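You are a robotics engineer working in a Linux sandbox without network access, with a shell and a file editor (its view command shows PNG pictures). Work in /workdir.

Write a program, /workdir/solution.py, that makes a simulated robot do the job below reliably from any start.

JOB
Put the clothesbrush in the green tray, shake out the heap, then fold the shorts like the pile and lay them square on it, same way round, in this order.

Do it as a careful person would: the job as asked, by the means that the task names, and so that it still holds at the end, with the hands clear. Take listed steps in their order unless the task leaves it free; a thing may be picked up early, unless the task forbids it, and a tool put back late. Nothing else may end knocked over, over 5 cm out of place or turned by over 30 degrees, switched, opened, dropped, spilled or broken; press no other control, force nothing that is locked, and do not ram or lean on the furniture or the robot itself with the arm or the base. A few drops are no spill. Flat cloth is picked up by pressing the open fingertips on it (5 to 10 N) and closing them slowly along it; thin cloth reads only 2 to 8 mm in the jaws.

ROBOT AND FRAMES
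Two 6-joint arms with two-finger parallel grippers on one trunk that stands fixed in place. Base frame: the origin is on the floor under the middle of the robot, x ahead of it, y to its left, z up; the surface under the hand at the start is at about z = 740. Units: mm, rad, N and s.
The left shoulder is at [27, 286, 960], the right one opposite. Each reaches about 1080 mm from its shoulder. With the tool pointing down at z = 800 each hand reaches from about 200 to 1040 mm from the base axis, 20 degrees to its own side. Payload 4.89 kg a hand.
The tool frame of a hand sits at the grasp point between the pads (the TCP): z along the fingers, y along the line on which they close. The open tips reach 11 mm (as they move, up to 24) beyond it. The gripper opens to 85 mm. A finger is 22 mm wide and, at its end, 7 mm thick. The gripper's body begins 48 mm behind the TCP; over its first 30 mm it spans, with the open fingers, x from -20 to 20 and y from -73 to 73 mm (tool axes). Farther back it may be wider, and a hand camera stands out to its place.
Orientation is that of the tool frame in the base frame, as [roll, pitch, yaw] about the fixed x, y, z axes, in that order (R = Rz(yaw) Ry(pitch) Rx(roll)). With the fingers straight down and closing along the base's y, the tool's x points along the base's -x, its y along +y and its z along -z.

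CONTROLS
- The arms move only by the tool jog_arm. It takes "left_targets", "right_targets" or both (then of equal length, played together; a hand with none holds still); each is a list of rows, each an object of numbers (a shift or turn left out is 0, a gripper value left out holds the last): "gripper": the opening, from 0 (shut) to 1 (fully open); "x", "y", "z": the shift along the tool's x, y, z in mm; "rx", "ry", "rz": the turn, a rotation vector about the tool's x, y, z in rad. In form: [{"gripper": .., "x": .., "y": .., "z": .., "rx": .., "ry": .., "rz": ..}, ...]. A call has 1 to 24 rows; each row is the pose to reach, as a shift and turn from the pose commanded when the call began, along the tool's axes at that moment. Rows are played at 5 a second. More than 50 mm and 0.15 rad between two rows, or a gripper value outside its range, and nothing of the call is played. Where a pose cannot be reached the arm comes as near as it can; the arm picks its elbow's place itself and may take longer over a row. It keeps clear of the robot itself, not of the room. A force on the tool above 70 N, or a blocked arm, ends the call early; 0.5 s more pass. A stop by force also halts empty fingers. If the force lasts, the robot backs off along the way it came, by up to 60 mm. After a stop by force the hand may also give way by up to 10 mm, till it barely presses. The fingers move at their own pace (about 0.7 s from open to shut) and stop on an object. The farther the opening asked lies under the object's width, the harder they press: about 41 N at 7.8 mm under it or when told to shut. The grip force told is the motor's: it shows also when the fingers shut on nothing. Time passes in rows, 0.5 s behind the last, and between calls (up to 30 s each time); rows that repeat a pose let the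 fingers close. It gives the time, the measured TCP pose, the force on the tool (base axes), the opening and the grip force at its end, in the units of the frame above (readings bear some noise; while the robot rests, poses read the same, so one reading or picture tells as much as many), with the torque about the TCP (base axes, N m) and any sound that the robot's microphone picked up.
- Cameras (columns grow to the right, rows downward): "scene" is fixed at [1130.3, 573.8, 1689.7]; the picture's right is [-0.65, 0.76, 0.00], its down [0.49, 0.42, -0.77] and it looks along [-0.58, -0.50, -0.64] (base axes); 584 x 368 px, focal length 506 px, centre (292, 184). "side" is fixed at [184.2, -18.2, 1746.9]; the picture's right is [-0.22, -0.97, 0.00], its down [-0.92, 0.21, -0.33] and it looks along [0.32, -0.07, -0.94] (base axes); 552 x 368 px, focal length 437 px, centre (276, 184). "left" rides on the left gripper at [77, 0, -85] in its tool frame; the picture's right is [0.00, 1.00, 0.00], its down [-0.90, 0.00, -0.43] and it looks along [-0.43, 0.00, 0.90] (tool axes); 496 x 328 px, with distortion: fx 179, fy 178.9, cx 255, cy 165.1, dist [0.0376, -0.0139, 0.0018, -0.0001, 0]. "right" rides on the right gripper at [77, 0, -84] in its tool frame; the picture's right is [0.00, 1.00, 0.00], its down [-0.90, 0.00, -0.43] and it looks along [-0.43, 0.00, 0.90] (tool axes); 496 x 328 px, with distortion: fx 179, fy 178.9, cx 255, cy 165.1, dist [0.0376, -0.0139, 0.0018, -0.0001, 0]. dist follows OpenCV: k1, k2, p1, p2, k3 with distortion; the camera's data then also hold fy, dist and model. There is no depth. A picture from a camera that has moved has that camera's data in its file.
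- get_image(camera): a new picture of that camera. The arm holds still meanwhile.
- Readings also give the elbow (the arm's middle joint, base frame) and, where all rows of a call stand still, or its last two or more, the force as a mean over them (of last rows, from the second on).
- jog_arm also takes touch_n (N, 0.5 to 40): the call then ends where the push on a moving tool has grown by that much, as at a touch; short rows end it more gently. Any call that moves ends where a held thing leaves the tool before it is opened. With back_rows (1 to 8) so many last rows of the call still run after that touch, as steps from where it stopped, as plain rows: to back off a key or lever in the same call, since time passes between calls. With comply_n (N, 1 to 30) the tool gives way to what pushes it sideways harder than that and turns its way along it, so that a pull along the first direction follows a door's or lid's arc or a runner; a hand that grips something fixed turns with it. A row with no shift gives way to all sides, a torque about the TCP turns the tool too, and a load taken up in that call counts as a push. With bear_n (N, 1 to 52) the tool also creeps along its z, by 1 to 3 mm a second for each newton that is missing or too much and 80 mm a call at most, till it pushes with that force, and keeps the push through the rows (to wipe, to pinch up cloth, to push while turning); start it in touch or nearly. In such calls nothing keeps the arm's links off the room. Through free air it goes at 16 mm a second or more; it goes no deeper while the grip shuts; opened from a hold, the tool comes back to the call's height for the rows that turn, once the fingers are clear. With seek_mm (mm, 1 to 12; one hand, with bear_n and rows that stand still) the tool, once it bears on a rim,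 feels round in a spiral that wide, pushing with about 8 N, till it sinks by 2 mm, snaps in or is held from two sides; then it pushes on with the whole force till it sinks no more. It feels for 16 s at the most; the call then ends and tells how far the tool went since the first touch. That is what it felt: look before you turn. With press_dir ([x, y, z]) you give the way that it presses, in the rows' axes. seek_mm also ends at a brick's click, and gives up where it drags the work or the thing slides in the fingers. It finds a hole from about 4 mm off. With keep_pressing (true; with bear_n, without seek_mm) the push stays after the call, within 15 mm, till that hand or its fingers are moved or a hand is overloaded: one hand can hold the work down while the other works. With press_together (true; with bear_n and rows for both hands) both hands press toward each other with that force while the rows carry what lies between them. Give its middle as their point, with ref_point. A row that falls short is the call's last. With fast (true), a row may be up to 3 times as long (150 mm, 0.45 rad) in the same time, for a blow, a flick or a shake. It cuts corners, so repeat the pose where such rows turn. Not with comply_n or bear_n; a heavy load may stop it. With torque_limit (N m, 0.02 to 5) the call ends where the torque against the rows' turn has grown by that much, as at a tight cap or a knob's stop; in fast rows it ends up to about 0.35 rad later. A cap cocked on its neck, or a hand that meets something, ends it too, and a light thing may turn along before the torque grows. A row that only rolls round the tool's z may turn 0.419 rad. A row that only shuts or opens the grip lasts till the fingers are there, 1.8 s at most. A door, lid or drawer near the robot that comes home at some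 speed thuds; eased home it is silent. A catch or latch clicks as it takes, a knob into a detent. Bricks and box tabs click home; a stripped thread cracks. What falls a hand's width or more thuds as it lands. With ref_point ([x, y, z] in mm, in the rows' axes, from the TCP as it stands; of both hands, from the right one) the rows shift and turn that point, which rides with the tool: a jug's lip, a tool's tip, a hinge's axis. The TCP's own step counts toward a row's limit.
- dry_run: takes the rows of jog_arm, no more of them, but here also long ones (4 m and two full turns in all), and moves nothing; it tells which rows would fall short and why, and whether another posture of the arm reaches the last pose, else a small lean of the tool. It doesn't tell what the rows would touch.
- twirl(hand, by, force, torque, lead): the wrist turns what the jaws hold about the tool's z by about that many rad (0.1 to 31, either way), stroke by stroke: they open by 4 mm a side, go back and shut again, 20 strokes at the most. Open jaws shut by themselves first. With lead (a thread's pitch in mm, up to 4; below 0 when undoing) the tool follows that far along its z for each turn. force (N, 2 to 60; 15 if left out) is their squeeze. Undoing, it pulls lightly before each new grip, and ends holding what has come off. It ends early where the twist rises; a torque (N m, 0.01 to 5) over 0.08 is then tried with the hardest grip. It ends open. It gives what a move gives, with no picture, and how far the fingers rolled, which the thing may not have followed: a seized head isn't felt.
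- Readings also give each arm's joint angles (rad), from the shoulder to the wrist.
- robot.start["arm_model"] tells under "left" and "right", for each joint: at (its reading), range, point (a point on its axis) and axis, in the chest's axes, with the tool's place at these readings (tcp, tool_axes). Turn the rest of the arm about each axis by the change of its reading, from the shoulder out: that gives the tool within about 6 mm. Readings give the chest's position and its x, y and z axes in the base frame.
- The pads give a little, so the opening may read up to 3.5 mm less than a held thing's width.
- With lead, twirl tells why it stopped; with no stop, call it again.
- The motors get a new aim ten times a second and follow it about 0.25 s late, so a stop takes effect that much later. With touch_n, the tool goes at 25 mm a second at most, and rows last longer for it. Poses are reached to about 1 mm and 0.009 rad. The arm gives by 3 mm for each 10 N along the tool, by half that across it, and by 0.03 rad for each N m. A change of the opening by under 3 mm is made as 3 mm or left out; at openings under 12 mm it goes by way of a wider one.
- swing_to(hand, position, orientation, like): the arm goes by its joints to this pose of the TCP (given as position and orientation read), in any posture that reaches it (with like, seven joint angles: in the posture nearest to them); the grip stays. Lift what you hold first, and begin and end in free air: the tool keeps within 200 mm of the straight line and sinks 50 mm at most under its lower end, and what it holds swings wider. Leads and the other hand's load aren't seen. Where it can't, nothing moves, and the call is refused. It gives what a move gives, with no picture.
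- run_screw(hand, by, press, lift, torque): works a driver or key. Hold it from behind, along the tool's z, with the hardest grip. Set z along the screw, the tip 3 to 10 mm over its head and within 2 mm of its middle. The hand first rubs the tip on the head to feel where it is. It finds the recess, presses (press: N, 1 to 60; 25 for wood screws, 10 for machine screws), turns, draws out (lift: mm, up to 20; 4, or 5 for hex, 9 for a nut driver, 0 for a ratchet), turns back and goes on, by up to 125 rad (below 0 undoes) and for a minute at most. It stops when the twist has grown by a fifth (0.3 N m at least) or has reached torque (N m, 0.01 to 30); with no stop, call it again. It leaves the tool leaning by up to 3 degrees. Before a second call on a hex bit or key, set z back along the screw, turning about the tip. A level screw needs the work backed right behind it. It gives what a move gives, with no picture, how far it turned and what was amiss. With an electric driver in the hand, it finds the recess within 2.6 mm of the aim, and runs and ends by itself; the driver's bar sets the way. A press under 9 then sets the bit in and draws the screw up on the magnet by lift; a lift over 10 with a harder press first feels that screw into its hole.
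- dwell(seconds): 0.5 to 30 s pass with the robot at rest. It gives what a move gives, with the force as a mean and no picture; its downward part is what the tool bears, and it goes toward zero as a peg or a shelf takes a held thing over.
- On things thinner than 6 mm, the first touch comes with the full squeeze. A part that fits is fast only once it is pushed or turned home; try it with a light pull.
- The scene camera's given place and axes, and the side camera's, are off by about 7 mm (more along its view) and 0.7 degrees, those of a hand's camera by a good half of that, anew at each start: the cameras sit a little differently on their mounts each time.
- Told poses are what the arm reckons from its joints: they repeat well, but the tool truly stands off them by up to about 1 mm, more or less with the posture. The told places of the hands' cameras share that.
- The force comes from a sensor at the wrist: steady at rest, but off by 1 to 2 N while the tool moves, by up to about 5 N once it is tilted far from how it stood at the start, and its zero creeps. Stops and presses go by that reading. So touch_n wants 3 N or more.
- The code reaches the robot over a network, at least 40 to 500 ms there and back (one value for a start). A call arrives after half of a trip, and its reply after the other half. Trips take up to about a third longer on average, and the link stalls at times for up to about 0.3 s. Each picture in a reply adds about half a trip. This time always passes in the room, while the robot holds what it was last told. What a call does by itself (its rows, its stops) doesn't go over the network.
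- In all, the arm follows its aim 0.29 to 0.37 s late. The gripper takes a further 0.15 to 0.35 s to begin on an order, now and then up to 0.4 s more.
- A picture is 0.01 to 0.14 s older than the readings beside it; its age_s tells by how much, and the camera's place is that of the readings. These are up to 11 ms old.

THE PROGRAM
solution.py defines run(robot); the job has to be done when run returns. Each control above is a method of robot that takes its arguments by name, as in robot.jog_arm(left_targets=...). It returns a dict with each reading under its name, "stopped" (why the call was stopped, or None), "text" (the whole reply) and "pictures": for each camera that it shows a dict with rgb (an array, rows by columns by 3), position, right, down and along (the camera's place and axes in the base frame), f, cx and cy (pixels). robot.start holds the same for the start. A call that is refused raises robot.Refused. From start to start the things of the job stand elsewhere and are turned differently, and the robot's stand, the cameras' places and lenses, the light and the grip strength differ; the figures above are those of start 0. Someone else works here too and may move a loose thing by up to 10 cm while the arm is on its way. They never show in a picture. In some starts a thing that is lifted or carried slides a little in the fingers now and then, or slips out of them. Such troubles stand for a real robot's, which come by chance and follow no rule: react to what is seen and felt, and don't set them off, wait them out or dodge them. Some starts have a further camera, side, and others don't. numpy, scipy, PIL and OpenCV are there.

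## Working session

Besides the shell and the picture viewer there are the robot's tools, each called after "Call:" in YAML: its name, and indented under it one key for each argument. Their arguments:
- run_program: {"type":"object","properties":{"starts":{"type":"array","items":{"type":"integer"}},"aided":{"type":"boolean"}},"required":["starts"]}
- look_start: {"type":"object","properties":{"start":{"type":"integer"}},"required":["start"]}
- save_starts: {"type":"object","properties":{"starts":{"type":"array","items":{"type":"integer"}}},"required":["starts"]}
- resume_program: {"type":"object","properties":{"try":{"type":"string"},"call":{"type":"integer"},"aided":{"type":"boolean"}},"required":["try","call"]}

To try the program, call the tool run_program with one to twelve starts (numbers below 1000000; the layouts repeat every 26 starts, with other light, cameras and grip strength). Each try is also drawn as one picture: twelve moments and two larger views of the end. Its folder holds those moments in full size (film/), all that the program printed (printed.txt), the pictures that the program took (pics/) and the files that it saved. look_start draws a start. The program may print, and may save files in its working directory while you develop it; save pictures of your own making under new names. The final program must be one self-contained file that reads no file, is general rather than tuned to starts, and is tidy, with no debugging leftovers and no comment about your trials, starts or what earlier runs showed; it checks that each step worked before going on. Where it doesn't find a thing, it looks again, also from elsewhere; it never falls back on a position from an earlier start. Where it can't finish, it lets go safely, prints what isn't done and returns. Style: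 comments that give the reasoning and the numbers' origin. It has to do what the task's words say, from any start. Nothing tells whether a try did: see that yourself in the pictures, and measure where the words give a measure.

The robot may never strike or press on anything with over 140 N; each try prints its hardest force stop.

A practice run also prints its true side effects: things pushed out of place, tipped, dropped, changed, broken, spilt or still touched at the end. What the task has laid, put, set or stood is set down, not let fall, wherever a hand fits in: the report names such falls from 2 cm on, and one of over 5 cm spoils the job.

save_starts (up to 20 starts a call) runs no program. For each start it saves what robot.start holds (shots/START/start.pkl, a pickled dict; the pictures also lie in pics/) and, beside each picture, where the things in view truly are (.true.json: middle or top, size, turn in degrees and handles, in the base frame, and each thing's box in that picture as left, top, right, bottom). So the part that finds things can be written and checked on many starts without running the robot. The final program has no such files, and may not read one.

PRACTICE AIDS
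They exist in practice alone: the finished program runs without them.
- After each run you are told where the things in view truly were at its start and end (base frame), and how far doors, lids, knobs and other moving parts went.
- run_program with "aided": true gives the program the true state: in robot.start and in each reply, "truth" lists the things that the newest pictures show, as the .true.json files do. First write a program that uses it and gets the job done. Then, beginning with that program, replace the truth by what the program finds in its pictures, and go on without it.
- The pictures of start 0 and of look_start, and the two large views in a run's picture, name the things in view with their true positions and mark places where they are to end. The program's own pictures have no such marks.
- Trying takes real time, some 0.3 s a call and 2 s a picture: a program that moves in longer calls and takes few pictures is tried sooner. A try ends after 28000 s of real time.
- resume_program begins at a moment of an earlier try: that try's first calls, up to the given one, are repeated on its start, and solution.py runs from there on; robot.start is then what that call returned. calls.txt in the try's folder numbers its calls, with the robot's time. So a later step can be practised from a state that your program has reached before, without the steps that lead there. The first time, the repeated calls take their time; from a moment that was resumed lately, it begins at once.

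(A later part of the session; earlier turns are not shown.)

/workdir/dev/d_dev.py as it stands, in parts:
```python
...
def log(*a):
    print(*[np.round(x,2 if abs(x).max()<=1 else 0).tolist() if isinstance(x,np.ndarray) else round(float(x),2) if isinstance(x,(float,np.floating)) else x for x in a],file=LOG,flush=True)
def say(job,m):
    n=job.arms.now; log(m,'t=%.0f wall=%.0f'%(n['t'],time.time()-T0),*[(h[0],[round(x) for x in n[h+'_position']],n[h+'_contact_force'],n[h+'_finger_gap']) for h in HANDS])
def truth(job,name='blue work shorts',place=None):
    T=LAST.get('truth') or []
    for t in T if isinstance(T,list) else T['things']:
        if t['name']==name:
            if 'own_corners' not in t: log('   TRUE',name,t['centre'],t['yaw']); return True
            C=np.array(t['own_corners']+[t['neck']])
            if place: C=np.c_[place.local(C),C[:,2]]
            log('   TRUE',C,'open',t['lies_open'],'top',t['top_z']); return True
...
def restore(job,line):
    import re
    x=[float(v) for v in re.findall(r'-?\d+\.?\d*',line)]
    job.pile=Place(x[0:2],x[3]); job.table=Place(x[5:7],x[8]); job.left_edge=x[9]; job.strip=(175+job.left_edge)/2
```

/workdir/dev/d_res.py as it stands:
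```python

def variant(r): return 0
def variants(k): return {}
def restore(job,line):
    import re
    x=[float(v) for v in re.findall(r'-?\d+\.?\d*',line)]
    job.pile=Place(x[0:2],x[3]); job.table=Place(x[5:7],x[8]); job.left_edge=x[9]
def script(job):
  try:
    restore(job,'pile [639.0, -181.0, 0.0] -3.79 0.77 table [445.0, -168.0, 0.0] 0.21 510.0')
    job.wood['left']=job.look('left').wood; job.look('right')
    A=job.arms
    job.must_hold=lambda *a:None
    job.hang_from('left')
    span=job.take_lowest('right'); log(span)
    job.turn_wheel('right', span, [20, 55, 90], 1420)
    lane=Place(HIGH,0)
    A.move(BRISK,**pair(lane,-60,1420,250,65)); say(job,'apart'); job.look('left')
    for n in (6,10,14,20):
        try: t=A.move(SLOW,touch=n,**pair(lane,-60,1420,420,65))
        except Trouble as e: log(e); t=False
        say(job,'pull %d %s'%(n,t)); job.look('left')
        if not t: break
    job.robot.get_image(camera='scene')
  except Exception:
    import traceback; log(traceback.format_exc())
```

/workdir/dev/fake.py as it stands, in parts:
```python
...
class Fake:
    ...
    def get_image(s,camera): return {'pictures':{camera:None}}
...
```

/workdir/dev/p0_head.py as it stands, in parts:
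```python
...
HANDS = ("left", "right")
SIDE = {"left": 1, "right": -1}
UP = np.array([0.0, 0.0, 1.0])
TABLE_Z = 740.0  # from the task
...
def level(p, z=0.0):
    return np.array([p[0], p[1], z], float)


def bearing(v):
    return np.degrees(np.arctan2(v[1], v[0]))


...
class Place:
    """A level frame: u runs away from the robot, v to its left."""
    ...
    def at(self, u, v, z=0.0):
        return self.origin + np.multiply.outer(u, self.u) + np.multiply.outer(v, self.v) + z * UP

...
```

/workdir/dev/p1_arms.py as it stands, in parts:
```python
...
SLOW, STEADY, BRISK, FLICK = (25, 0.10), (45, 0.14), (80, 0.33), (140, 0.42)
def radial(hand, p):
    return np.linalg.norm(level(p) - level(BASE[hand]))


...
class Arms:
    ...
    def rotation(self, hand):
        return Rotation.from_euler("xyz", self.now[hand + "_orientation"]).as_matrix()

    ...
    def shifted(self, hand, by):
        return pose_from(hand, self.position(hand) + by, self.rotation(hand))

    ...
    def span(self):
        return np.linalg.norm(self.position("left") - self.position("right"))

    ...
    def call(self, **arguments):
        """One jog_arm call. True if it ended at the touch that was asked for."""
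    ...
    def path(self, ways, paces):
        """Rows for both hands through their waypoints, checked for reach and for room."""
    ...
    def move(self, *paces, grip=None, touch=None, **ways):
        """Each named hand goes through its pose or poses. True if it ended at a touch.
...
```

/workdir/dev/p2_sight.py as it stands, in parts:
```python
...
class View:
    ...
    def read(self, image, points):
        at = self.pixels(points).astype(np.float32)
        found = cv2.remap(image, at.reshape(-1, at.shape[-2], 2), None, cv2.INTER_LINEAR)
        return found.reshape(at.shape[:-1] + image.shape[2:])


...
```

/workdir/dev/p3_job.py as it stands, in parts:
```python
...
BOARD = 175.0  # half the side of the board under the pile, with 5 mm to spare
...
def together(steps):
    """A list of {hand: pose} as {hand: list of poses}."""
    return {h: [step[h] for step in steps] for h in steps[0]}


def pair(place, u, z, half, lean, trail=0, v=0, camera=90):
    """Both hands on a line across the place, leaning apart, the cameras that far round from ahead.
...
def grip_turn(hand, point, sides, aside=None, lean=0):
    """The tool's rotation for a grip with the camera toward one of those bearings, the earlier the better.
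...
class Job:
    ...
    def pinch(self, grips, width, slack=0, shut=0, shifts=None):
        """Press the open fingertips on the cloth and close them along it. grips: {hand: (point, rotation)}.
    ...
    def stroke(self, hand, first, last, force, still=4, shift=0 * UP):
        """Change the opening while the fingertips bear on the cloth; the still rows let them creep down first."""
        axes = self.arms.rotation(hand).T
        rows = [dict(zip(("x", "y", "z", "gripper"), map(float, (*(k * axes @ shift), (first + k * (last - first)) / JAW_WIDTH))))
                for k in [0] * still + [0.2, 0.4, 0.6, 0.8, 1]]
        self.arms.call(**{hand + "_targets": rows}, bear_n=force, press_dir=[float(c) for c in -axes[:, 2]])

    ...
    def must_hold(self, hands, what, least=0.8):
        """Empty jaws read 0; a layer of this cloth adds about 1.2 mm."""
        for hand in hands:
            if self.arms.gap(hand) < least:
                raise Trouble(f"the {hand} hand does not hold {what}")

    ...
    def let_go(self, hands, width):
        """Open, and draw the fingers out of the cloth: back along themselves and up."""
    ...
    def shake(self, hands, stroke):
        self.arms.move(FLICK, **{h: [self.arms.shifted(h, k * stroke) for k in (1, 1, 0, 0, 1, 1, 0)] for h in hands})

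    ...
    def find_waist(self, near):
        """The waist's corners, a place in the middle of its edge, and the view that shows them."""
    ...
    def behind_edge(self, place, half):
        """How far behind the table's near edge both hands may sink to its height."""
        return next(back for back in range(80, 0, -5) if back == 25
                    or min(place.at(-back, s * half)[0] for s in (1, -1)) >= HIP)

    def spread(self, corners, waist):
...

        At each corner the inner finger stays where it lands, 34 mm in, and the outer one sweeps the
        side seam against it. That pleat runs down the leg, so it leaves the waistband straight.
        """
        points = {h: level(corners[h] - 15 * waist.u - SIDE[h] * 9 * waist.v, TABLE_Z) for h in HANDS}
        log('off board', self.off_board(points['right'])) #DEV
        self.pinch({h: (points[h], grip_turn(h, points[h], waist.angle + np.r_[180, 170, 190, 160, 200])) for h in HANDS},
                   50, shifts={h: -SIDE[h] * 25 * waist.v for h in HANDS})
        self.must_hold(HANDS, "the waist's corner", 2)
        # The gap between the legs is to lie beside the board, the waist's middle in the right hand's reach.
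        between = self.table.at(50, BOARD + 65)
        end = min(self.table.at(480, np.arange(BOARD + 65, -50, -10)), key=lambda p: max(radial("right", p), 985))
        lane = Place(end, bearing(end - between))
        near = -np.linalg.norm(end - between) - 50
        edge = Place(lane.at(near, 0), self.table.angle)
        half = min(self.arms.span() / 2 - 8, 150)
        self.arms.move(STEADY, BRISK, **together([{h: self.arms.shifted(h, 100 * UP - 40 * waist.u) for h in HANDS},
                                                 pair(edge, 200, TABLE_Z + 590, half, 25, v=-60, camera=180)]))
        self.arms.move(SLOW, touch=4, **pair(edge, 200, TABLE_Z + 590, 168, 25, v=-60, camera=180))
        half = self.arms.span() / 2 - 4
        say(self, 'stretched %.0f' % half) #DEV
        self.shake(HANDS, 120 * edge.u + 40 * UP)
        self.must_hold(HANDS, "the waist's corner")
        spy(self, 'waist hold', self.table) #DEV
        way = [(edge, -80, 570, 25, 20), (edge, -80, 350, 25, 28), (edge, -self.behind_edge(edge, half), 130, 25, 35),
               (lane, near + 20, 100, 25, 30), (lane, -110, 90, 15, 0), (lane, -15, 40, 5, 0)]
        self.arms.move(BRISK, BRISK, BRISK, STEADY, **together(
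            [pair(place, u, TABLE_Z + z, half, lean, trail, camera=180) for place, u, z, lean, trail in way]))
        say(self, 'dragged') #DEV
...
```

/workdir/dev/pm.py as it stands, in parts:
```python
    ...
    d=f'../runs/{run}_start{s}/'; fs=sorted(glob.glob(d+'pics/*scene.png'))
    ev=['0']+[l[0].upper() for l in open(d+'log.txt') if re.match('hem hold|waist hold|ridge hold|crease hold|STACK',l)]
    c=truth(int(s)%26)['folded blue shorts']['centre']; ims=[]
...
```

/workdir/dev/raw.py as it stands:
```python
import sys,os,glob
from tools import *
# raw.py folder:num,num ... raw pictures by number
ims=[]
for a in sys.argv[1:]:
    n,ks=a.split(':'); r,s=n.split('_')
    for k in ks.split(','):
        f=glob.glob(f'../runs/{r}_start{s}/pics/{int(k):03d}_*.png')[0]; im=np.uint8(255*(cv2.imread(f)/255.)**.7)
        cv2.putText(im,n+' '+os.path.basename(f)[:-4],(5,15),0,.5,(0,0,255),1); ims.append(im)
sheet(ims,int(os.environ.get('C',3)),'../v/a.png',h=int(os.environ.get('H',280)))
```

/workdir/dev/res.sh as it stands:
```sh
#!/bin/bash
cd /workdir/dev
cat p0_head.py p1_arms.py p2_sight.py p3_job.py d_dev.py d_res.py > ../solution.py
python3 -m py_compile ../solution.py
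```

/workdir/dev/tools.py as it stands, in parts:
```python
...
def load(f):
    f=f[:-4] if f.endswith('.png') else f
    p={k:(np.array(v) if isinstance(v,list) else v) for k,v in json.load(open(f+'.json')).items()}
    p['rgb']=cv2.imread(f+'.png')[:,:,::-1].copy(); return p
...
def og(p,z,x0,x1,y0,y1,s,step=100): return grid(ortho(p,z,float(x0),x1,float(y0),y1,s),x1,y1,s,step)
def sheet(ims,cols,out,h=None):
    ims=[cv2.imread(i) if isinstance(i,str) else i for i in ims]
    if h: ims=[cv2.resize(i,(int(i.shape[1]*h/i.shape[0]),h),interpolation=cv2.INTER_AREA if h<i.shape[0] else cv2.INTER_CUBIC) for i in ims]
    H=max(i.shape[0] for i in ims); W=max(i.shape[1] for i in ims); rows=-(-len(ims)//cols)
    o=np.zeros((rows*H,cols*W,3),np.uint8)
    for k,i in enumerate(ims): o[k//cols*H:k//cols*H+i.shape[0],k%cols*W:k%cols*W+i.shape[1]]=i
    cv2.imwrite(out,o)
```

View /workdir/runs/029_start2/film.png

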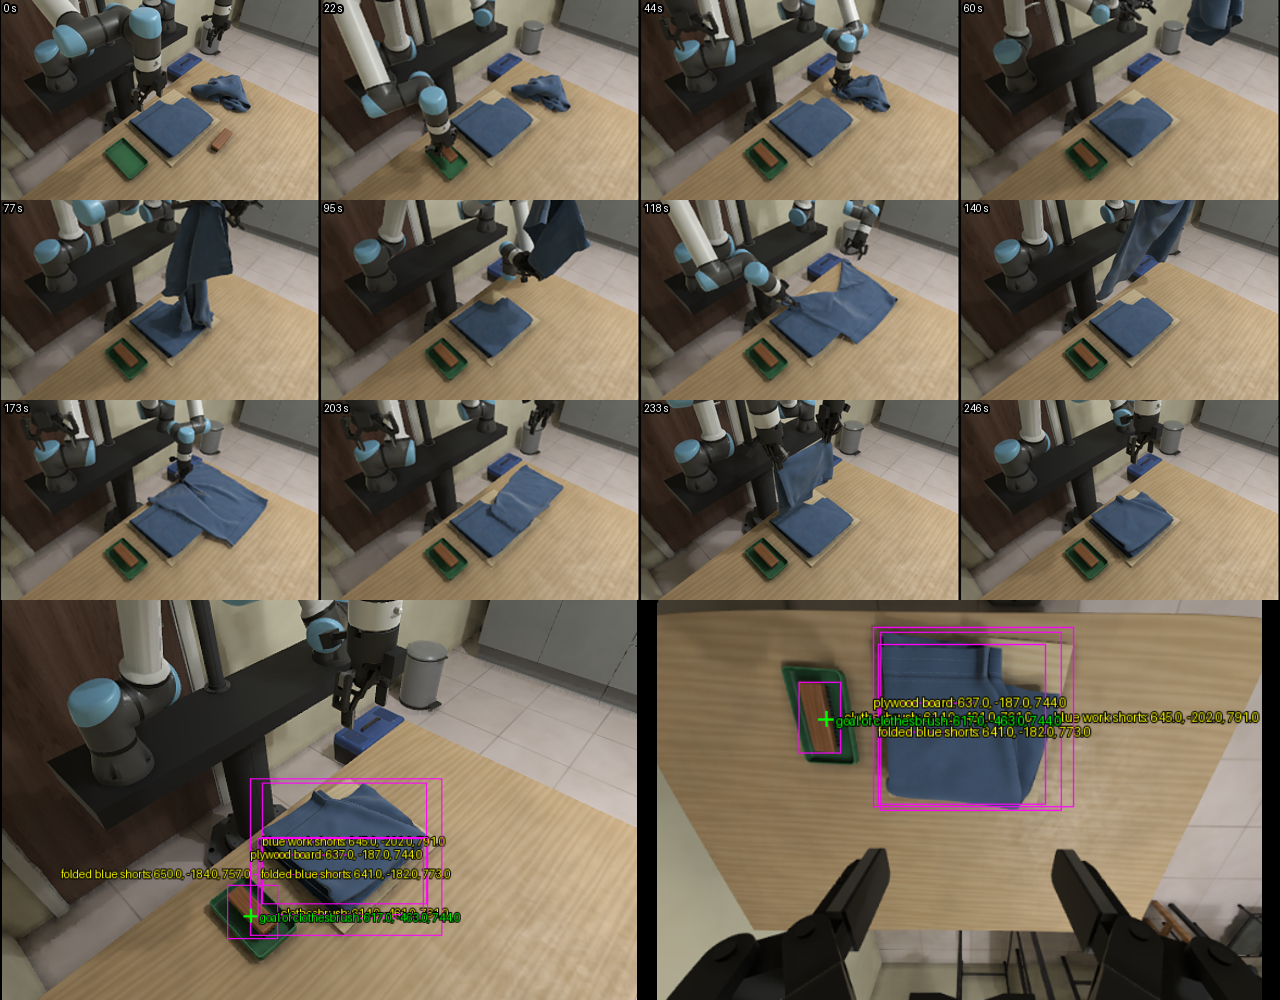

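```bash
cd /workdir/dev; H=400 C=3 python3 raw.py 029_2:130,146,128 029_14:101,127 ; ls ../runs/029_start14/pics | tail -8; ls ../runs/029_start0/pics | grep png | tr '\n' ' '; python3 - <<'P'
import json
d=json.load(open('/workdir/shots/2/pics/000_scene.true.json')) if __import__('os').path.exists('/workdir/shots/2/pics/000_scene.true.json') else None
print(d)
P
```

```text
127_right.json
127_right.png
137_scene.json
137_scene.png
142_right.json
142_right.png
143_scene.json
143_scene.png
000_left.png 000_right.png 000_scene.png 000_side.png 002_left.png 003_right.png 006_right.png 008_right.png 015_right.png 016_right.png 022_right.png 024_left.png 033_right.png 037_right.png 039_right.png 040_right.png 041_right.png 042_right.png 043_right.png 044_right.png 047_right.png 049_right.png 056_right.png 058_right.png 059_right.png 062_right.png 064_right.png 074_left.png 076_left.png 077_left.png 079_left.png 082_left.png 093_scene.png 098_left.png 099_right.png 101_left.png 110_scene.png 116_left.png 135_scene.png 140_left.png 143_right.png 154_scene.png 159_right.png 160_scene.png 164_left.png 165_right.png 167_left.png 174_right.png 177_right.png 180_right.png 181_right.png 183_right.png 185_right.png 193_left.png 195_left.png 196_left.png 198_left.png 200_left.png 209_right.png 211_right.png 212_right.png 213_right.png 216_right.png 218_right.png 227_left.png 229_left.png 230_left.png 231_left.png 233_left.png 235_left.png 244_right.png 246_right.png 247_right.png 249_right.png 251_right.png 261_scene.png 265_left.png 266_right.png 268_left.png 272_left.png 273_right.png {'time_s': 0.0, 'things': [{'name': 'clothesbrush', 'centre': [863.0, -130.0, 757.0], 'size': [120.0, 40.0, 34.0], 'yaw': 89.0, 'tilt': 0, 'foot_top_z': [740.0, 774.0], 'box': [385, 236, 426, 281]}, {'name':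 'brush tray', 'top': [617.0, -463.0, 744.0], 'size': [94.0, 164.0], 'yaw': 87.0}, {'name': 'blue work shorts', 'centre': [712.0, 147.0, 773.0], 'corners': [[863.0, 106.0, 748.0], [765.0, 277.0, 745.0], [641.0, 269.0, 750.0], [574.0, 38.0, 773.0]], 'top_z': 849.0, 'own_corners': [[664.0, 126.0, 742.0], [777.0, 117.0, 741.0], [766.0, 112.0, 769.0], [721.0, 84.0, 742.0]], 'lies_open': 0.21, 'neck': [805.0, 159.0, 788.0], 'box': [349, 137, 459, 206]}, {'name': 'folded blue shorts', 'centre': [641.0, -182.0, 773.0], 'size': [317.0, 278.0, 16.0], 'yaw': 88.0, 'tilt': 0, 'foot_top_z': [765.0, 781.0], 'box': [237, 179, 391, 289]}, {'name': 'folded blue shorts', 'centre': [649.0, -184.0, 757.0], 'size': [317.0, 278.0, 16.0], 'yaw': 85.0, 'tilt': 0, 'foot_top_z': [746.0, 767.0], 'box': [235, 220, 387, 292]}, {'name': 'green tray', 'centre': [617.0, -463.0, 751.0], 'size': [100.0, 170.0, 22.0], 'yaw': 87.0, 'tilt': 0, 'foot_top_z': [740.0, 762.0], 'box': [191, 253, 271, 332]}, {'name': 'plywood board', 'centre': [637.0, -187.0, 744.0], 'size': [340.0, 310.0, 9.0], 'yaw': 86.0, 'tilt': 0, 'foot_top_z': [740.0, 749.0], 'box': [228, 164, 404, 308]}]}
```

```bash
cd /workdir/dev; python3 - <<'P'
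from tools import *
ims=[]
for f,c in (('029_start2/pics/146_right',(641,-182)),('029_start2/pics/130_right',(641,-182)),('029_start14/pics/142_right',None),('029_start0/pics/159_right',None)):
    p=load('../runs/'+f); 
    al=p['along']-.42*p['down']; c=p['position']+al*(785-p['position'][2])/al[2]
    im=og(p,790,c[0]-230,c[0]+230,c[1]-230,c[1]+230,1.0); ims.append(np.uint8(255*(im/255.)**.7))
p=load('../runs/029_start2/pics/003_right'); ims.append(np.uint8(255*(og(p,781,641-230,641+230,-182-230,-182+230,1.0)/255.)**.7))
im=cv2.imread('../runs/029_start2/pics/148_scene.png')[150:320,220:420]; ims.append(cv2.resize(np.uint8(255*(im/255.)**.7),(540,460),interpolation=cv2.INTER_CUBIC))
sheet(ims,3,'../v/a.png')
P
```

```text
(no output)
```

View /workdir/v/a.png

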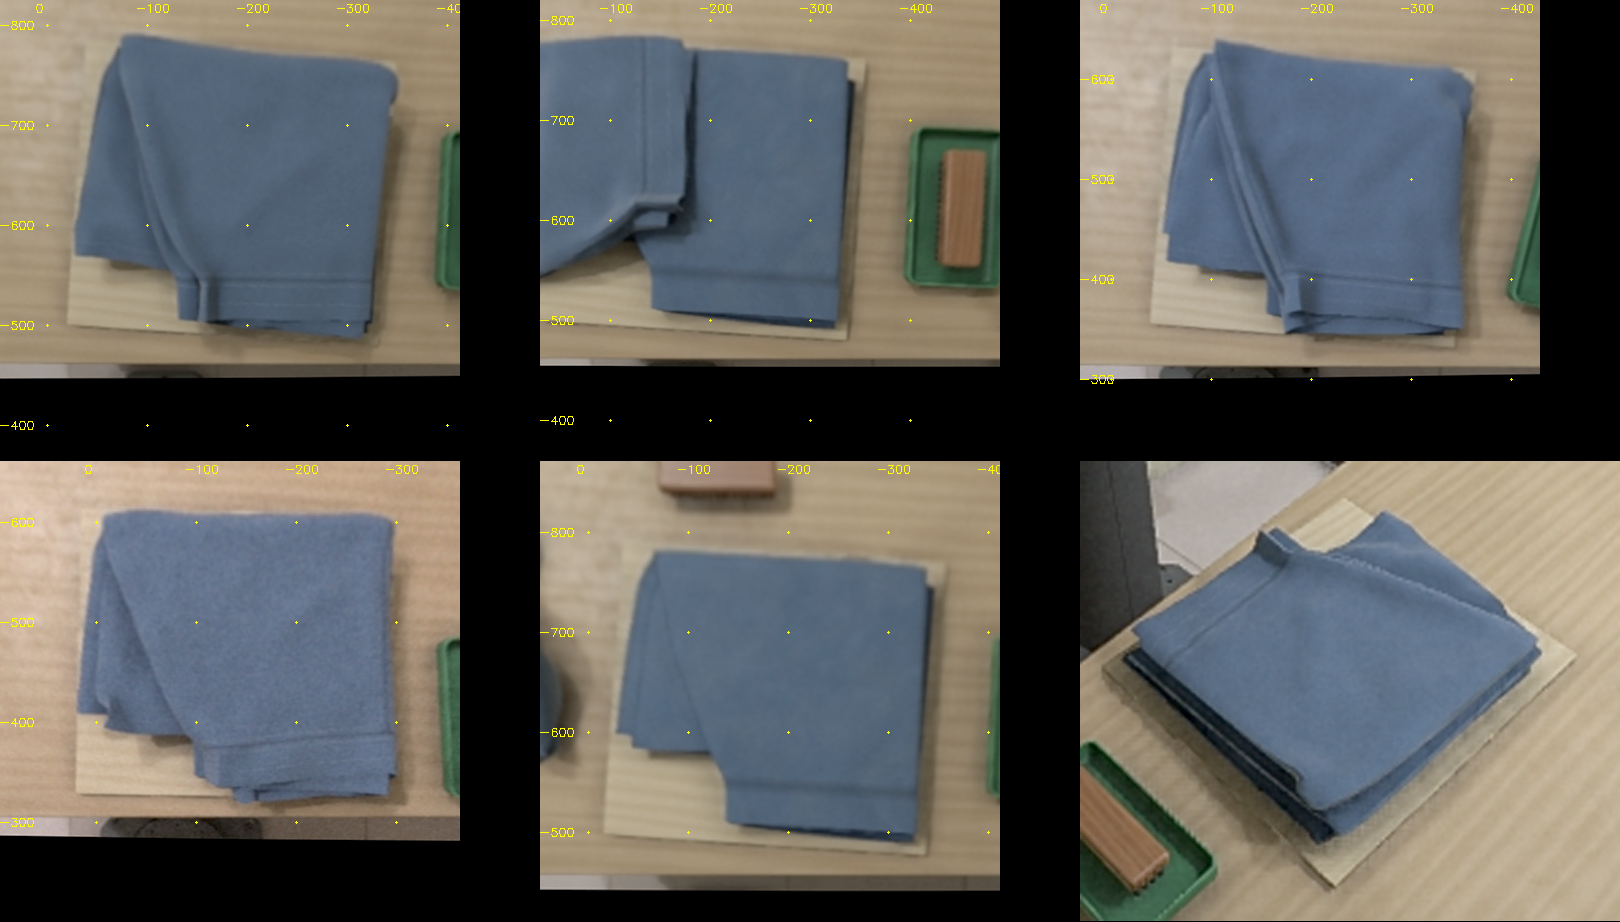

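```bash
cd /workdir/runs/029_start2; sed -n 76,132p calls.txt | cut -c1-150; grep -E "^pile|^waist|off board" log.txt; cat ../../dev/ed.py; cat ../../dev/wv.py
```

```text
76 137.3 s jog_arm
77 139.9 s jog_arm
78 140.1 s get_image
79 146.1 s jog_arm
80 149.3 s jog_arm
81 150.9 s jog_arm
82 153.9 s jog_arm
83 154.2 s get_image
84 156.9 s jog_arm
85 161.6 s jog_arm
86 164.0 s jog_arm
87 165.2 s jog_arm
88 166.7 s jog_arm
89 167.8 s jog_arm
90 172.6 s jog_arm
91 176.9 s jog_arm
92 182.5 s jog_arm
93 183.6 s jog_arm
94 184.8 s jog_arm
95 186.0 s jog_arm
96 187.6 s jog_arm
97 191.8 s jog_arm
98 192.0 s get_image
99 196.8 s jog_arm
100 198.5 s jog_arm
101 200.1 s jog_arm
102 203.2 s jog_arm
103 203.5 s get_image
104 206.1 s jog_arm
105 206.4 s get_image
106 210.0 s jog_arm
107 219.1 s jog_arm
108 223.7 s jog_arm
109 224.8 s jog_arm
110 226.1 s jog_arm
111 227.2 s jog_arm
112 228.8 s jog_arm
113 232.6 s jog_arm
114 232.8 s get_image
115 237.3 s jog_arm
116 240.2 s jog_arm
117 241.8 s jog_arm
118 244.9 s jog_arm
119 245.2 s get_image
120 245.6 s get_image
pile [639.0, -181.0, 0.0] -3.94 0.77 table [445.0, -168.0, 0.0] 0.06 510.0
pile again [640.0, -181.0, 0.0] -4.15 0.8
waist [428.0, 395.0] [407.0, 28.0] width 367.79 edge [2.0, 8.0, 7.0, 6.0, 4.0]
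off board 44.85
waist hold t=140 wall=736 ('l', [644, 167, 1330], [1.2, -1.7, -1.7], 4.1) ('r', [644, -168, 1330], [0.3, 2.0, -0.9], 3.2)
waist [492.0, 410.0] [475.0, 56.0] width 353.98 edge [-6.0, -11.0, -11.0, -8.0, -5.0]
between [43.0, 251.0] 60.0 off board 69.98 A [443.0, 235.0]
pile again [640.0, -183.0, 0.0] -4.3 0.57
import re
class Ed:
    def __init__(s,f): s.f=f; s.s=open(f).read()
    def rep(s,a,b):
        assert s.s.count(a)==1,(s.s.count(a),a); s.s=s.s.replace(a,b)
    def meth(s,name,new):
        m=re.search(r'\n    def %s\(.*?(?=\n\n    def |\n\n    # ----|\n\n\ndef |\n\n\nclass |\Z)'%name,s.s,re.S); assert m,name
        s.s=s.s[:m.start()]+'\n'+new.strip('\n')+s.s[m.end():]
    def func(s,name,new):
        m=re.search(r'\ndef %s\(.*?(?=\n\n\n|\Z)'%name,s.s,re.S); assert m,name
        s.s=s.s[:m.start()]+'\n'+new.strip('\n')+s.s[m.end():]
    def save(s): open(s.f,'w').write(s.s)
import sys,os,glob,re
from tools import *
# pictures after each waist drag, grouped by variant
run=sys.argv[1]; G={}
for s in sys.argv[2].split(','):
    d=f'../runs/{run}_start{s}/'; fs=[f for f in sorted(glob.glob(d+'pics/*.png')) if '/000_' not in f]
    ev=[]; v=None
    for l in open(d+'log.txt'):
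        if l.startswith('VARIANT'): v=l[8:].strip().replace(' ','')
        if re.match('hem hold|waist hold',l): ev.append((l[0],v))
    sc=[i for i,f in enumerate(fs) if 'scene' in f]
    for (e,v),i in zip(ev,sc):
        if e!='w': continue
        nxt=[f for f in fs[i+1:] if 'scene' not in f and 'side' not in f][:1]
        if not nxt: continue
        p=load(nxt[0]); R=350; al=p['along']-.30*p['down']; c=p['position']+al*(745-p['position'][2])/al[2]
        im=og(p,748,c[0]-R+50,c[0]+R-50,c[1]-R,c[1]+R,2*R/330,1000); im=np.uint8(255*(im/255.)**.7)
        cv2.putText(im,f's{s} {v} '+os.path.basename(nxt[0])[:3],(5,im.shape[0]-8),0,.5,(0,0,255),2); G.setdefault(v,[]).append(im)
n=max(map(len,G.values())); ims=[]
for v in sorted(G): ims+=G[v]+[0*G[v][0]]*(n-len(G[v]))
sheet(ims,n,'../v/a.png')
```

```bash
cd /workdir/runs/029_start2; sed -n 58,78p calls.txt | cut -c1-150 | tr '\n' ';'; cat ../../dev/d_res.py >/dev/null; cd ../../dev; python3 - <<'P'
from tools import *
import re
ims=[]
for s in (0,1,2,7,8,14,18):
    d=f'../runs/029_start{s}/'; fs=[f for f in sorted(glob.glob(d+'pics/*.png')) if '/000_' not in f]
    ev=[l[0] for l in open(d+'log.txt') if re.match('hem hold|waist hold|ridge hold|crease hold|STACK',l)]
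    sc=[i for i,f in enumerate(fs) if 'scene' in f]; n=0
    for e,i in zip(ev,sc):
        if e!='w' or n>=2: continue
        n+=1
        nxt=[f for f in fs[i+1:] if 'scene' not in f and 'side' not in f][:1]
        p=load(nxt[0]); R=340; al=p['along']-.30*p['down']; c=p['position']+al*(745-p['position'][2])/al[2]
        im=og(p,748,c[0]-R+50,c[0]+R-50,c[1]-R,c[1]+R,2*R/400,1000); im=np.uint8(255*(im/255.)**.7)
        cv2.putText(im,f's{s} '+os.path.basename(nxt[0])[:3],(5,im.shape[0]-8),0,.5,(0,0,255),2); ims.append(im)
sheet(ims,4,'../v/a.png')
P
```

```text
58 97.7 s jog_arm;59 99.9 s jog_arm;60 103.0 s jog_arm;61 104.5 s jog_arm;62 108.0 s jog_arm;63 110.5 s jog_arm;64 110.8 s get_image;65 115.5 s jog_arm;66 117.6 s jog_arm;67 119.2 s jog_arm;68 119.5 s get_image;69 119.8 s get_image;70 122.7 s jog_arm;71 123.0 s get_image;72 126.5 s jog_arm;73 129.2 s jog_arm;74 131.9 s jog_arm;75 135.2 s jog_arm;76 137.3 s jog_arm;77 139.9 s jog_arm;78 140.1 s get_image;
```

View /workdir/v/a.png

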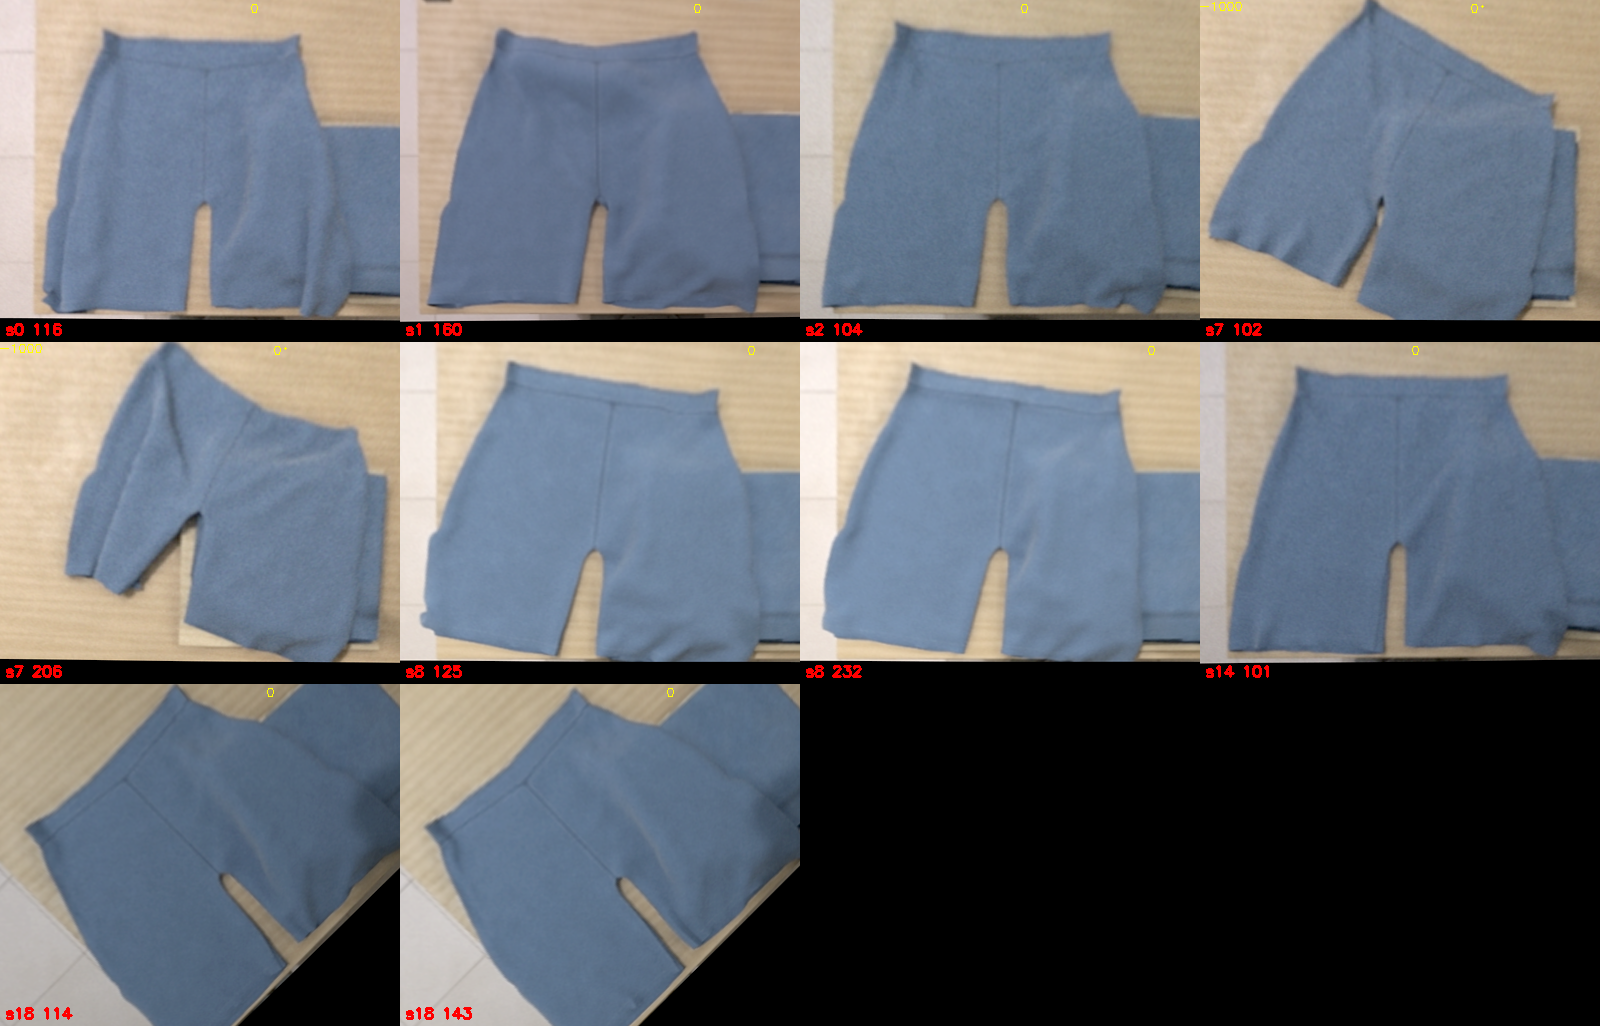

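```bash
cd /workdir/dev; grep -E "dragged|stretched|pinched" ../runs/029_start2/log.txt | cut -c1-60; cat > d_res.py <<'P'
import os
def variant(r):
    k=int(open('/tmp/var.txt').read()); open('/tmp/var.txt','w').write(str(k+1)); return k
VS=[dict(wipe=4),dict(lean=50),dict(inner=24),dict(lean=50,wipe=4)]
def variants(k): return VS[k%len(VS)]
def restore(job,line):
    import re
    x=[float(v) for v in re.findall(r'-?\d+\.?\d*',line)]
    job.pile=Place(x[0:2],x[3]); job.table=Place(x[5:7],x[8]); job.left_edge=x[9]
def spread(self, corners, waist):
        inner=VAR.get('inner',34)
        points = {h: level(corners[h] - 15 * waist.u - SIDE[h] * (inner-25) * waist.v, TABLE_Z) for h in HANDS}
        self.pinch({h: (points[h], grip_turn(h, points[h], waist.angle + np.r_[180, 170, 190, 160, 200])) for h in HANDS},
                   50, shifts={h: -SIDE[h] * 25 * waist.v for h in HANDS})
        self.must_hold(HANDS, "the waist's corner", 2)
        between = self.table.at(50, BOARD + 65)
        end = min(self.table.at(480, np.arange(BOARD + 65, -50, -10)), key=lambda p: max(radial("right", p), 985))
        lane = Place(end, bearing(end - between))
        near = -np.linalg.norm(end - between) - 50
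        edge = Place(lane.at(near, 0), self.table.angle)
        half = min(self.arms.span() / 2 - 8, 150)
        self.arms.move(STEADY, BRISK, **together([{h: self.arms.shifted(h, 100 * UP - 40 * waist.u) for h in HANDS},
                                                 pair(edge, 200, TABLE_Z + 590, half, 25, v=-60, camera=180)]))
        self.arms.move(SLOW, touch=4, **pair(edge, 200, TABLE_Z + 590, 168+34-inner, 25, v=-60, camera=180))
        half = self.arms.span() / 2 - 4
        say(self, 'stretched %.0f' % half) #DEV
        self.shake(HANDS, 120 * edge.u + 40 * UP)
        self.must_hold(HANDS, "the waist's corner")
        L=VAR.get('lean',0)
        way = [(edge, -80, 570, 25, 20), (edge, -80, 350, 25, 28), (edge, -self.behind_edge(edge, half), 130, 25, 35),
               (lane, near + 20, 100, 25, 30), (lane, -110, 90, max(15,L*.8), 0), (lane, -15, 40, max(5,L), 0)]
        self.arms.move(BRISK, BRISK, BRISK, STEADY, **together(
            [pair(place, u, TABLE_Z + z, half+(L/5 if place is lane and u>-200 else 0), lean, trail, camera=180) for place, u, z, lean, trail in way]))
        say(self, 'dragged') #DEV
        self.robot.get_image(camera='scene'); truth(self,place=self.table)
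        self.let_go(HANDS, 50 if not L else 30)
        self.robot.get_image(camera='scene'); truth(self,place=self.table)
        if VAR.get('wipe'):
            A=self.arms
            A.move(BRISK,STEADY,grip={h:0 for h in HANDS},**together([pair(lane,-20,TABLE_Z+z,half-50,0,camera=180) for z in (80,36)]))
            rows={}
            for h in HANDS:
                ax=A.rotation(h).T
                rows[h+'_targets']=[dict(zip('xyz',map(float,ax@(k*SIDE[h]*lane.v)))) for k in [0,0,0,0,10,25,40,55,70,85]]
            A.call(**rows,bear_n=VAR['wipe'])
            say(self,'wiped')
            A.move(STEADY,**{h:A.shifted(h,100*UP) for h in HANDS})
        return lane
def script(job):
  try:
    restore(job,'pile [640.0, -181.0, 0.0] -4.15 0.8 table [445.0, -168.0, 0.0] 0.06 510.0')
    log(VAR)
    corners,waist,_=job.find_waist(Place(job.table.at(470,220),job.table.angle))
    lane=spread(job,corners,waist)
    job.find_waist(lane)
    job.robot.get_image(camera='scene')
  except Exception:
    import traceback; log(traceback.format_exc())
P
echo 0 > /tmp/var.txt; ./res.sh
```

```text
pinched left t=44 wall=107 ('l', [609, 65, 774], [1.2, 1.8, 
pinched left t=129 wall=658 ('l', [857, 184, 767], [0.0, 4.6
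pinched right t=132 wall=684 ('l', [857, 183, 767], [0.4, 3.
stretched 164 t=137 wall=720 ('l', [645, 168, 1330], [0.5, -
dragged t=146 wall=784 ('l', [914, 212, 780], [-0.5, -6.4, -
pinched left t=162 wall=841 ('l', [490, 69, 766], [2.1, -1.1
pinched left t=173 wall=892 ('l', [490, 69, 767], [1.0, 0.8,
pinched right t=182 wall=963 ('l', [489, 69, 767], [1.7, 0.9
pinched right t=219 wall=1217 ('l', [535, 84, 776], [0.8, -0
pinched left t=224 wall=1280 ('l', [536, 83, 769], [1.9, 1.1
```

Call:
resume_program:
  try: "029_start2"
  call: 70
  aided: true

```text
start 2: the program ran to its end; ended at 162 s after 19 calls; force stops 0; side effects: none; picture: runs/030_start2/film.png
truly, at the start (base frame, mm): clothesbrush middle [863.0, -130.0, 757.0], turned 89.0 degrees; brush tray top [617.0, -463.0, 744.0], turned 87.0 degrees; blue work shorts middle [712.0, 147.0, 773.0], its own corners (two of the hem, then the upper outer ends) [[664.0, 126.0, 742.0], [777.0, 117.0, 741.0], [766.0, 112.0, 769.0], [721.0, 84.0, 742.0]], the middle of its top edge [805.0, 159.0, 788.0], 21% lying open; folded blue shorts middle [641.0, -182.0, 773.0], turned 88.0 degrees; folded blue shorts middle [649.0, -184.0, 757.0], turned 85.0 degrees; green tray middle [617.0, -463.0, 751.0], turned 87.0 degrees; plywood board middle [637.0, -187.0, 744.0], turned 86.0 degrees
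truly, at the end (base frame, mm): clothesbrush middle [614.0, -461.0, 761.0], turned -3.0 degrees; brush tray top [617.0, -463.0, 744.0], turned 87.0 degrees; blue work shorts middle [692.0, 48.0, 753.0], its own corners (two of the hem, then the upper outer ends) [[478.0, 354.0, 755.0], [444.0, -196.0, 753.0], [900.0, -171.0, 746.0], [943.0, 202.0, 752.0]], the middle of its top edge [919.0, 16.0, 741.0], 89% lying open
```

```bash
cd /workdir/dev; cut -c1-220 ../runs/030_start2/log.txt
```

```text
variant 0
{'wipe': 4, 'k': 0}
waist [428.0, 384.0] [408.0, 15.0] width 369.29 edge [2.0, 6.0, 6.0, 5.0, 2.0]
   TRUE [[35.0, 533.0, 738.0], [34.0, -92.0, 759.0], [412.0, 9.0, 747.0], [428.0, 385.0, 758.0], [432.0, 204.0, 742.0]] open 0.68 top 803.0
pinched left t=130 wall=353 ('l', [858, 186, 767], [0.2, 4.1, 11.0], 8.1) ('r', [838, -144, 771], [0.0, 0.2, 0.1], 50.0)
pinched right t=133 wall=371 ('l', [858, 186, 767], [0.5, 3.2, 10.5], 8.1) ('r', [840, -121, 768], [-0.3, -3.8, 10.3], 3.5)
stretched 164 t=138 wall=398 ('l', [645, 184, 1330], [0.1, -2.2, -2.0], 7.6) ('r', [646, -152, 1330], [0.3, 1.5, -0.7], 3.5)
dragged t=147 wall=437 ('l', [921, 209, 780], [-0.5, -1.4, -0.3], 3.5) ('r', [899, -121, 781], [-1.0, 1.0, 0.0], 3.5)
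   TRUE [[19.0, 524.0, 755.0], [-1.0, -28.0, 753.0], [472.0, 46.0, 763.0], [486.0, 376.0, 775.0], [469.0, 211.0, 742.0]] open 0.89 top 791.0
   TRUE [[19.0, 524.0, 755.0], [-1.0, -28.0, 753.0], [468.0, 32.0, 748.0], [488.0, 392.0, 754.0], [469.0, 211.0, 741.0]] open 0.9 top 791.0
wiped t=156 wall=461 ('l', [918, 242, 765], [0.6, -0.7, 0.5], 0.0) ('r', [891, -154, 768], [-1.1, 3.4, 5.5], 0.0)
waist [496.0, 368.0] [453.0, -2.0] width 372.38 edge [-2.0, -6.0, -7.0, -6.0, -4.0]
   TRUE [[34.0, 522.0, 755.0], [-1.0, -28.0, 753.0], [455.0, -3.0, 746.0], [498.0, 369.0, 752.0], [474.0, 184.0, 741.0]] open 0.89 top 792.0
```

Call:
resume_program:
  try: "029_start2"
  call: 70
  aided: true

```text
start 2: the program ran to its end; ended at 155 s after 16 calls; force stops 0; side effects: none; picture: runs/031_start2/film.png
truly, at the start (base frame, mm): clothesbrush middle [863.0, -130.0, 757.0], turned 89.0 degrees; brush tray top [617.0, -463.0, 744.0], turned 87.0 degrees; blue work shorts middle [712.0, 147.0, 773.0], its own corners (two of the hem, then the upper outer ends) [[664.0, 126.0, 742.0], [777.0, 117.0, 741.0], [766.0, 112.0, 769.0], [721.0, 84.0, 742.0]], the middle of its top edge [805.0, 159.0, 788.0], 21% lying open; folded blue shorts middle [641.0, -182.0, 773.0], turned 88.0 degrees; folded blue shorts middle [649.0, -184.0, 757.0], turned 85.0 degrees; green tray middle [617.0, -463.0, 751.0], turned 87.0 degrees; plywood board middle [637.0, -187.0, 744.0], turned 86.0 degrees
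truly, at the end (base frame, mm): clothesbrush middle [614.0, -461.0, 761.0], turned -3.0 degrees; brush tray top [617.0, -463.0, 744.0], turned 87.0 degrees; blue work shorts middle [685.0, 62.0, 753.0], its own corners (two of the hem, then the upper outer ends) [[463.0, 359.0, 757.0], [439.0, -195.0, 752.0], [910.0, -132.0, 747.0], [930.0, 224.0, 748.0]], the middle of its top edge [908.0, 43.0, 741.0], 89% lying open
```

Call:
resume_program:
  try: "029_start2"
  call: 70
  aided: true

```text
start 2: the program ran to its end; ended at 156 s after 16 calls; force stops 0; side effects: none; picture: runs/032_start2/film.png
truly, at the start (base frame, mm): clothesbrush middle [863.0, -130.0, 757.0], turned 89.0 degrees; brush tray top [617.0, -463.0, 744.0], turned 87.0 degrees; blue work shorts middle [712.0, 147.0, 773.0], its own corners (two of the hem, then the upper outer ends) [[664.0, 126.0, 742.0], [777.0, 117.0, 741.0], [766.0, 112.0, 769.0], [721.0, 84.0, 742.0]], the middle of its top edge [805.0, 159.0, 788.0], 21% lying open; folded blue shorts middle [641.0, -182.0, 773.0], turned 88.0 degrees; folded blue shorts middle [649.0, -184.0, 757.0], turned 85.0 degrees; green tray middle [617.0, -463.0, 751.0], turned 87.0 degrees; plywood board middle [637.0, -187.0, 744.0], turned 86.0 degrees
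truly, at the end (base frame, mm): clothesbrush middle [614.0, -461.0, 761.0], turned -3.0 degrees; brush tray top [617.0, -463.0, 744.0], turned 87.0 degrees; blue work shorts middle [690.0, 67.0, 753.0], its own corners (two of the hem, then the upper outer ends) [[469.0, 368.0, 748.0], [443.0, -195.0, 753.0], [911.0, -133.0, 750.0], [934.0, 232.0, 755.0]], the middle of its top edge [923.0, 55.0, 742.0], 91% lying open
```

Call:
resume_program:
  try: "029_start2"
  call: 70
  aided: true

```text
start 2: the program ran to its end; ended at 161 s after 19 calls; force stops 0; side effects: none; picture: runs/033_start2/film.png
truly, at the start (base frame, mm): clothesbrush middle [863.0, -130.0, 757.0], turned 89.0 degrees; brush tray top [617.0, -463.0, 744.0], turned 87.0 degrees; blue work shorts middle [712.0, 147.0, 773.0], its own corners (two of the hem, then the upper outer ends) [[664.0, 126.0, 742.0], [777.0, 117.0, 741.0], [766.0, 112.0, 769.0], [721.0, 84.0, 742.0]], the middle of its top edge [805.0, 159.0, 788.0], 21% lying open; folded blue shorts middle [641.0, -182.0, 773.0], turned 88.0 degrees; folded blue shorts middle [649.0, -184.0, 757.0], turned 85.0 degrees; green tray middle [617.0, -463.0, 751.0], turned 87.0 degrees; plywood board middle [637.0, -187.0, 744.0], turned 86.0 degrees
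truly, at the end (base frame, mm): clothesbrush middle [614.0, -461.0, 761.0], turned -3.0 degrees; brush tray top [617.0, -463.0, 744.0], turned 87.0 degrees; blue work shorts middle [697.0, 50.0, 753.0], its own corners (two of the hem, then the upper outer ends) [[500.0, 367.0, 748.0], [442.0, -190.0, 752.0], [892.0, -176.0, 743.0], [949.0, 186.0, 757.0]], the middle of its top edge [919.0, 17.0, 741.0], 89% lying open
```

```bash
cd /workdir/dev; for r in 031 032 033; do grep -vE "^variant" ../runs/${r}_start2/log.txt | tail -n +1| sed -n '1p;5,20p' | cut -c1-190; done; cat > lv.py <<'P'
import sys,glob
from tools import *
# lv.py runs... : last left picture (ortho) and last scene crop
ims=[];ims2=[]
for r in sys.argv[1:]:
    d=glob.glob(f'../runs/{r}_start*')[0]; f=sorted(glob.glob(d+'/pics/*_left.png'))[-1]
    p=load(f); R=340; al=p['along']-.30*p['down']; c=p['position']+al*(745-p['position'][2])/al[2]
    im=og(p,748,c[0]-R+50,c[0]+R-50,c[1]-R,c[1]+R,2*R/400,1000); im=np.uint8(255*(im/255.)**.7)
    cv2.putText(im,r,(5,im.shape[0]-8),0,.5,(0,0,255),2); ims.append(im)
    im=cv2.imread(sorted(glob.glob(d+'/pics/*_scene.png'))[-1])[100:310,270:520]; ims2.append(cv2.resize(np.uint8(255*(im/255.)**.7),(400,336),interpolation=cv2.INTER_CUBIC))
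sheet(ims+ims2,len(ims),'../v/a.png')
P
python3 lv.py 030 031 032 033
```

```text
{'lean': 50, 'k': 1}
pinched right t=133 wall=40 ('l', [858, 186, 767], [0.7, 3.1, 10.8], 7.6) ('r', [840, -120, 768], [-0.2, -3.7, 10.3], 4.1)
stretched 164 t=139 wall=66 ('l', [646, 183, 1330], [0.2, -2.0, -2.3], 7.6) ('r', [646, -152, 1330], [0.4, 1.6, -1.1], 3.5)
dragged t=147 wall=104 ('l', [920, 219, 780], [-0.3, -2.4, -0.7], 7.6) ('r', [898, -131, 780], [-0.9, 1.1, 0.6], 3.5)
   TRUE [[19.0, 526.0, 757.0], [-6.0, -27.0, 753.0], [472.0, 48.0, 768.0], [486.0, 380.0, 773.0], [463.0, 211.0, 741.0]] open 0.89 top 797.0
   TRUE [[19.0, 527.0, 757.0], [-6.0, -27.0, 752.0], [465.0, 36.0, 747.0], [485.0, 391.0, 748.0], [463.0, 211.0, 741.0]] open 0.89 top 797.0
waist [486.0, 396.0] [461.0, 35.0] width 361.46 edge [-6.0, -11.0, -18.0, -11.0, -9.0]
   TRUE [[19.0, 527.0, 757.0], [-6.0, -27.0, 752.0], [465.0, 36.0, 747.0], [485.0, 391.0, 748.0], [463.0, 211.0, 741.0]] open 0.89 top 797.0
{'inner': 24, 'k': 2}
pinched right t=133 wall=36 ('l', [858, 196, 767], [0.3, 2.5, 10.3], 4.1) ('r', [839, -131, 768], [-0.5, -3.9, 12.2], 3.5)
stretched 174 t=139 wall=60 ('l', [645, 193, 1330], [0.2, -1.8, -1.5], 3.5) ('r', [645, -162, 1330], [0.4, 1.9, -0.8], 2.7)
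dragged t=147 wall=93 ('l', [920, 219, 779], [-0.4, -3.3, 0.2], 3.5) ('r', [896, -128, 777], [-0.9, 3.2, 0.2], 2.7)
   TRUE [[25.0, 536.0, 748.0], [-2.0, -27.0, 753.0], [470.0, 39.0, 753.0], [486.0, 385.0, 769.0], [477.0, 221.0, 742.0]] open 0.91 top 791.0
   TRUE [[25.0, 536.0, 748.0], [-2.0, -27.0, 753.0], [466.0, 35.0, 750.0], [489.0, 399.0, 755.0], [478.0, 222.0, 742.0]] open 0.91 top 791.0
waist [490.0, 404.0] [462.0, 37.0] width 367.99 edge [-4.0, -4.0, -4.0, -5.0, -4.0]
   TRUE [[25.0, 536.0, 748.0], [-2.0, -27.0, 753.0], [466.0, 35.0, 750.0], [489.0, 399.0, 755.0], [478.0, 222.0, 742.0]] open 0.91 top 791.0
{'lean': 50, 'wipe': 4, 'k': 3}
pinched right t=133 wall=33 ('l', [858, 186, 767], [0.6, 3.0, 11.0], 7.6) ('r', [841, -120, 768], [-1.2, -4.0, 10.7], 3.5)
stretched 164 t=139 wall=52 ('l', [645, 184, 1330], [0.2, -1.9, -2.1], 6.5) ('r', [646, -152, 1331], [0.3, 1.3, -0.9], 3.2)
dragged t=147 wall=86 ('l', [922, 218, 780], [-0.3, -2.4, -1.2], 6.5) ('r', [896, -132, 780], [-0.6, 1.1, 0.5], 3.2)
   TRUE [[32.0, 544.0, 732.0], [-4.0, -24.0, 751.0], [470.0, 48.0, 766.0], [488.0, 380.0, 774.0], [467.0, 222.0, 741.0]] open 0.9 top 793.0
   TRUE [[32.0, 544.0, 732.0], [-4.0, -24.0, 751.0], [463.0, 40.0, 744.0], [490.0, 393.0, 755.0], [467.0, 222.0, 741.0]] open 0.9 top 792.0
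wiped t=156 wall=111 ('l', [918, 242, 766], [-0.3, -0.4, 0.4], 0.0) ('r', [891, -153, 767], [-0.7, 2.8, 3.7], 0.0)
waist [505.0, 351.0] [442.0, -10.0] width 366.82 edge [0.0, -4.0, -8.0, -7.0, -5.0]
   TRUE [[56.0, 535.0, 748.0], [-3.0, -22.0, 752.0], [447.0, -8.0, 743.0], [504.0, 353.0, 757.0], [474.0, 185.0, 741.0]] open 0.89 top 794.0
```

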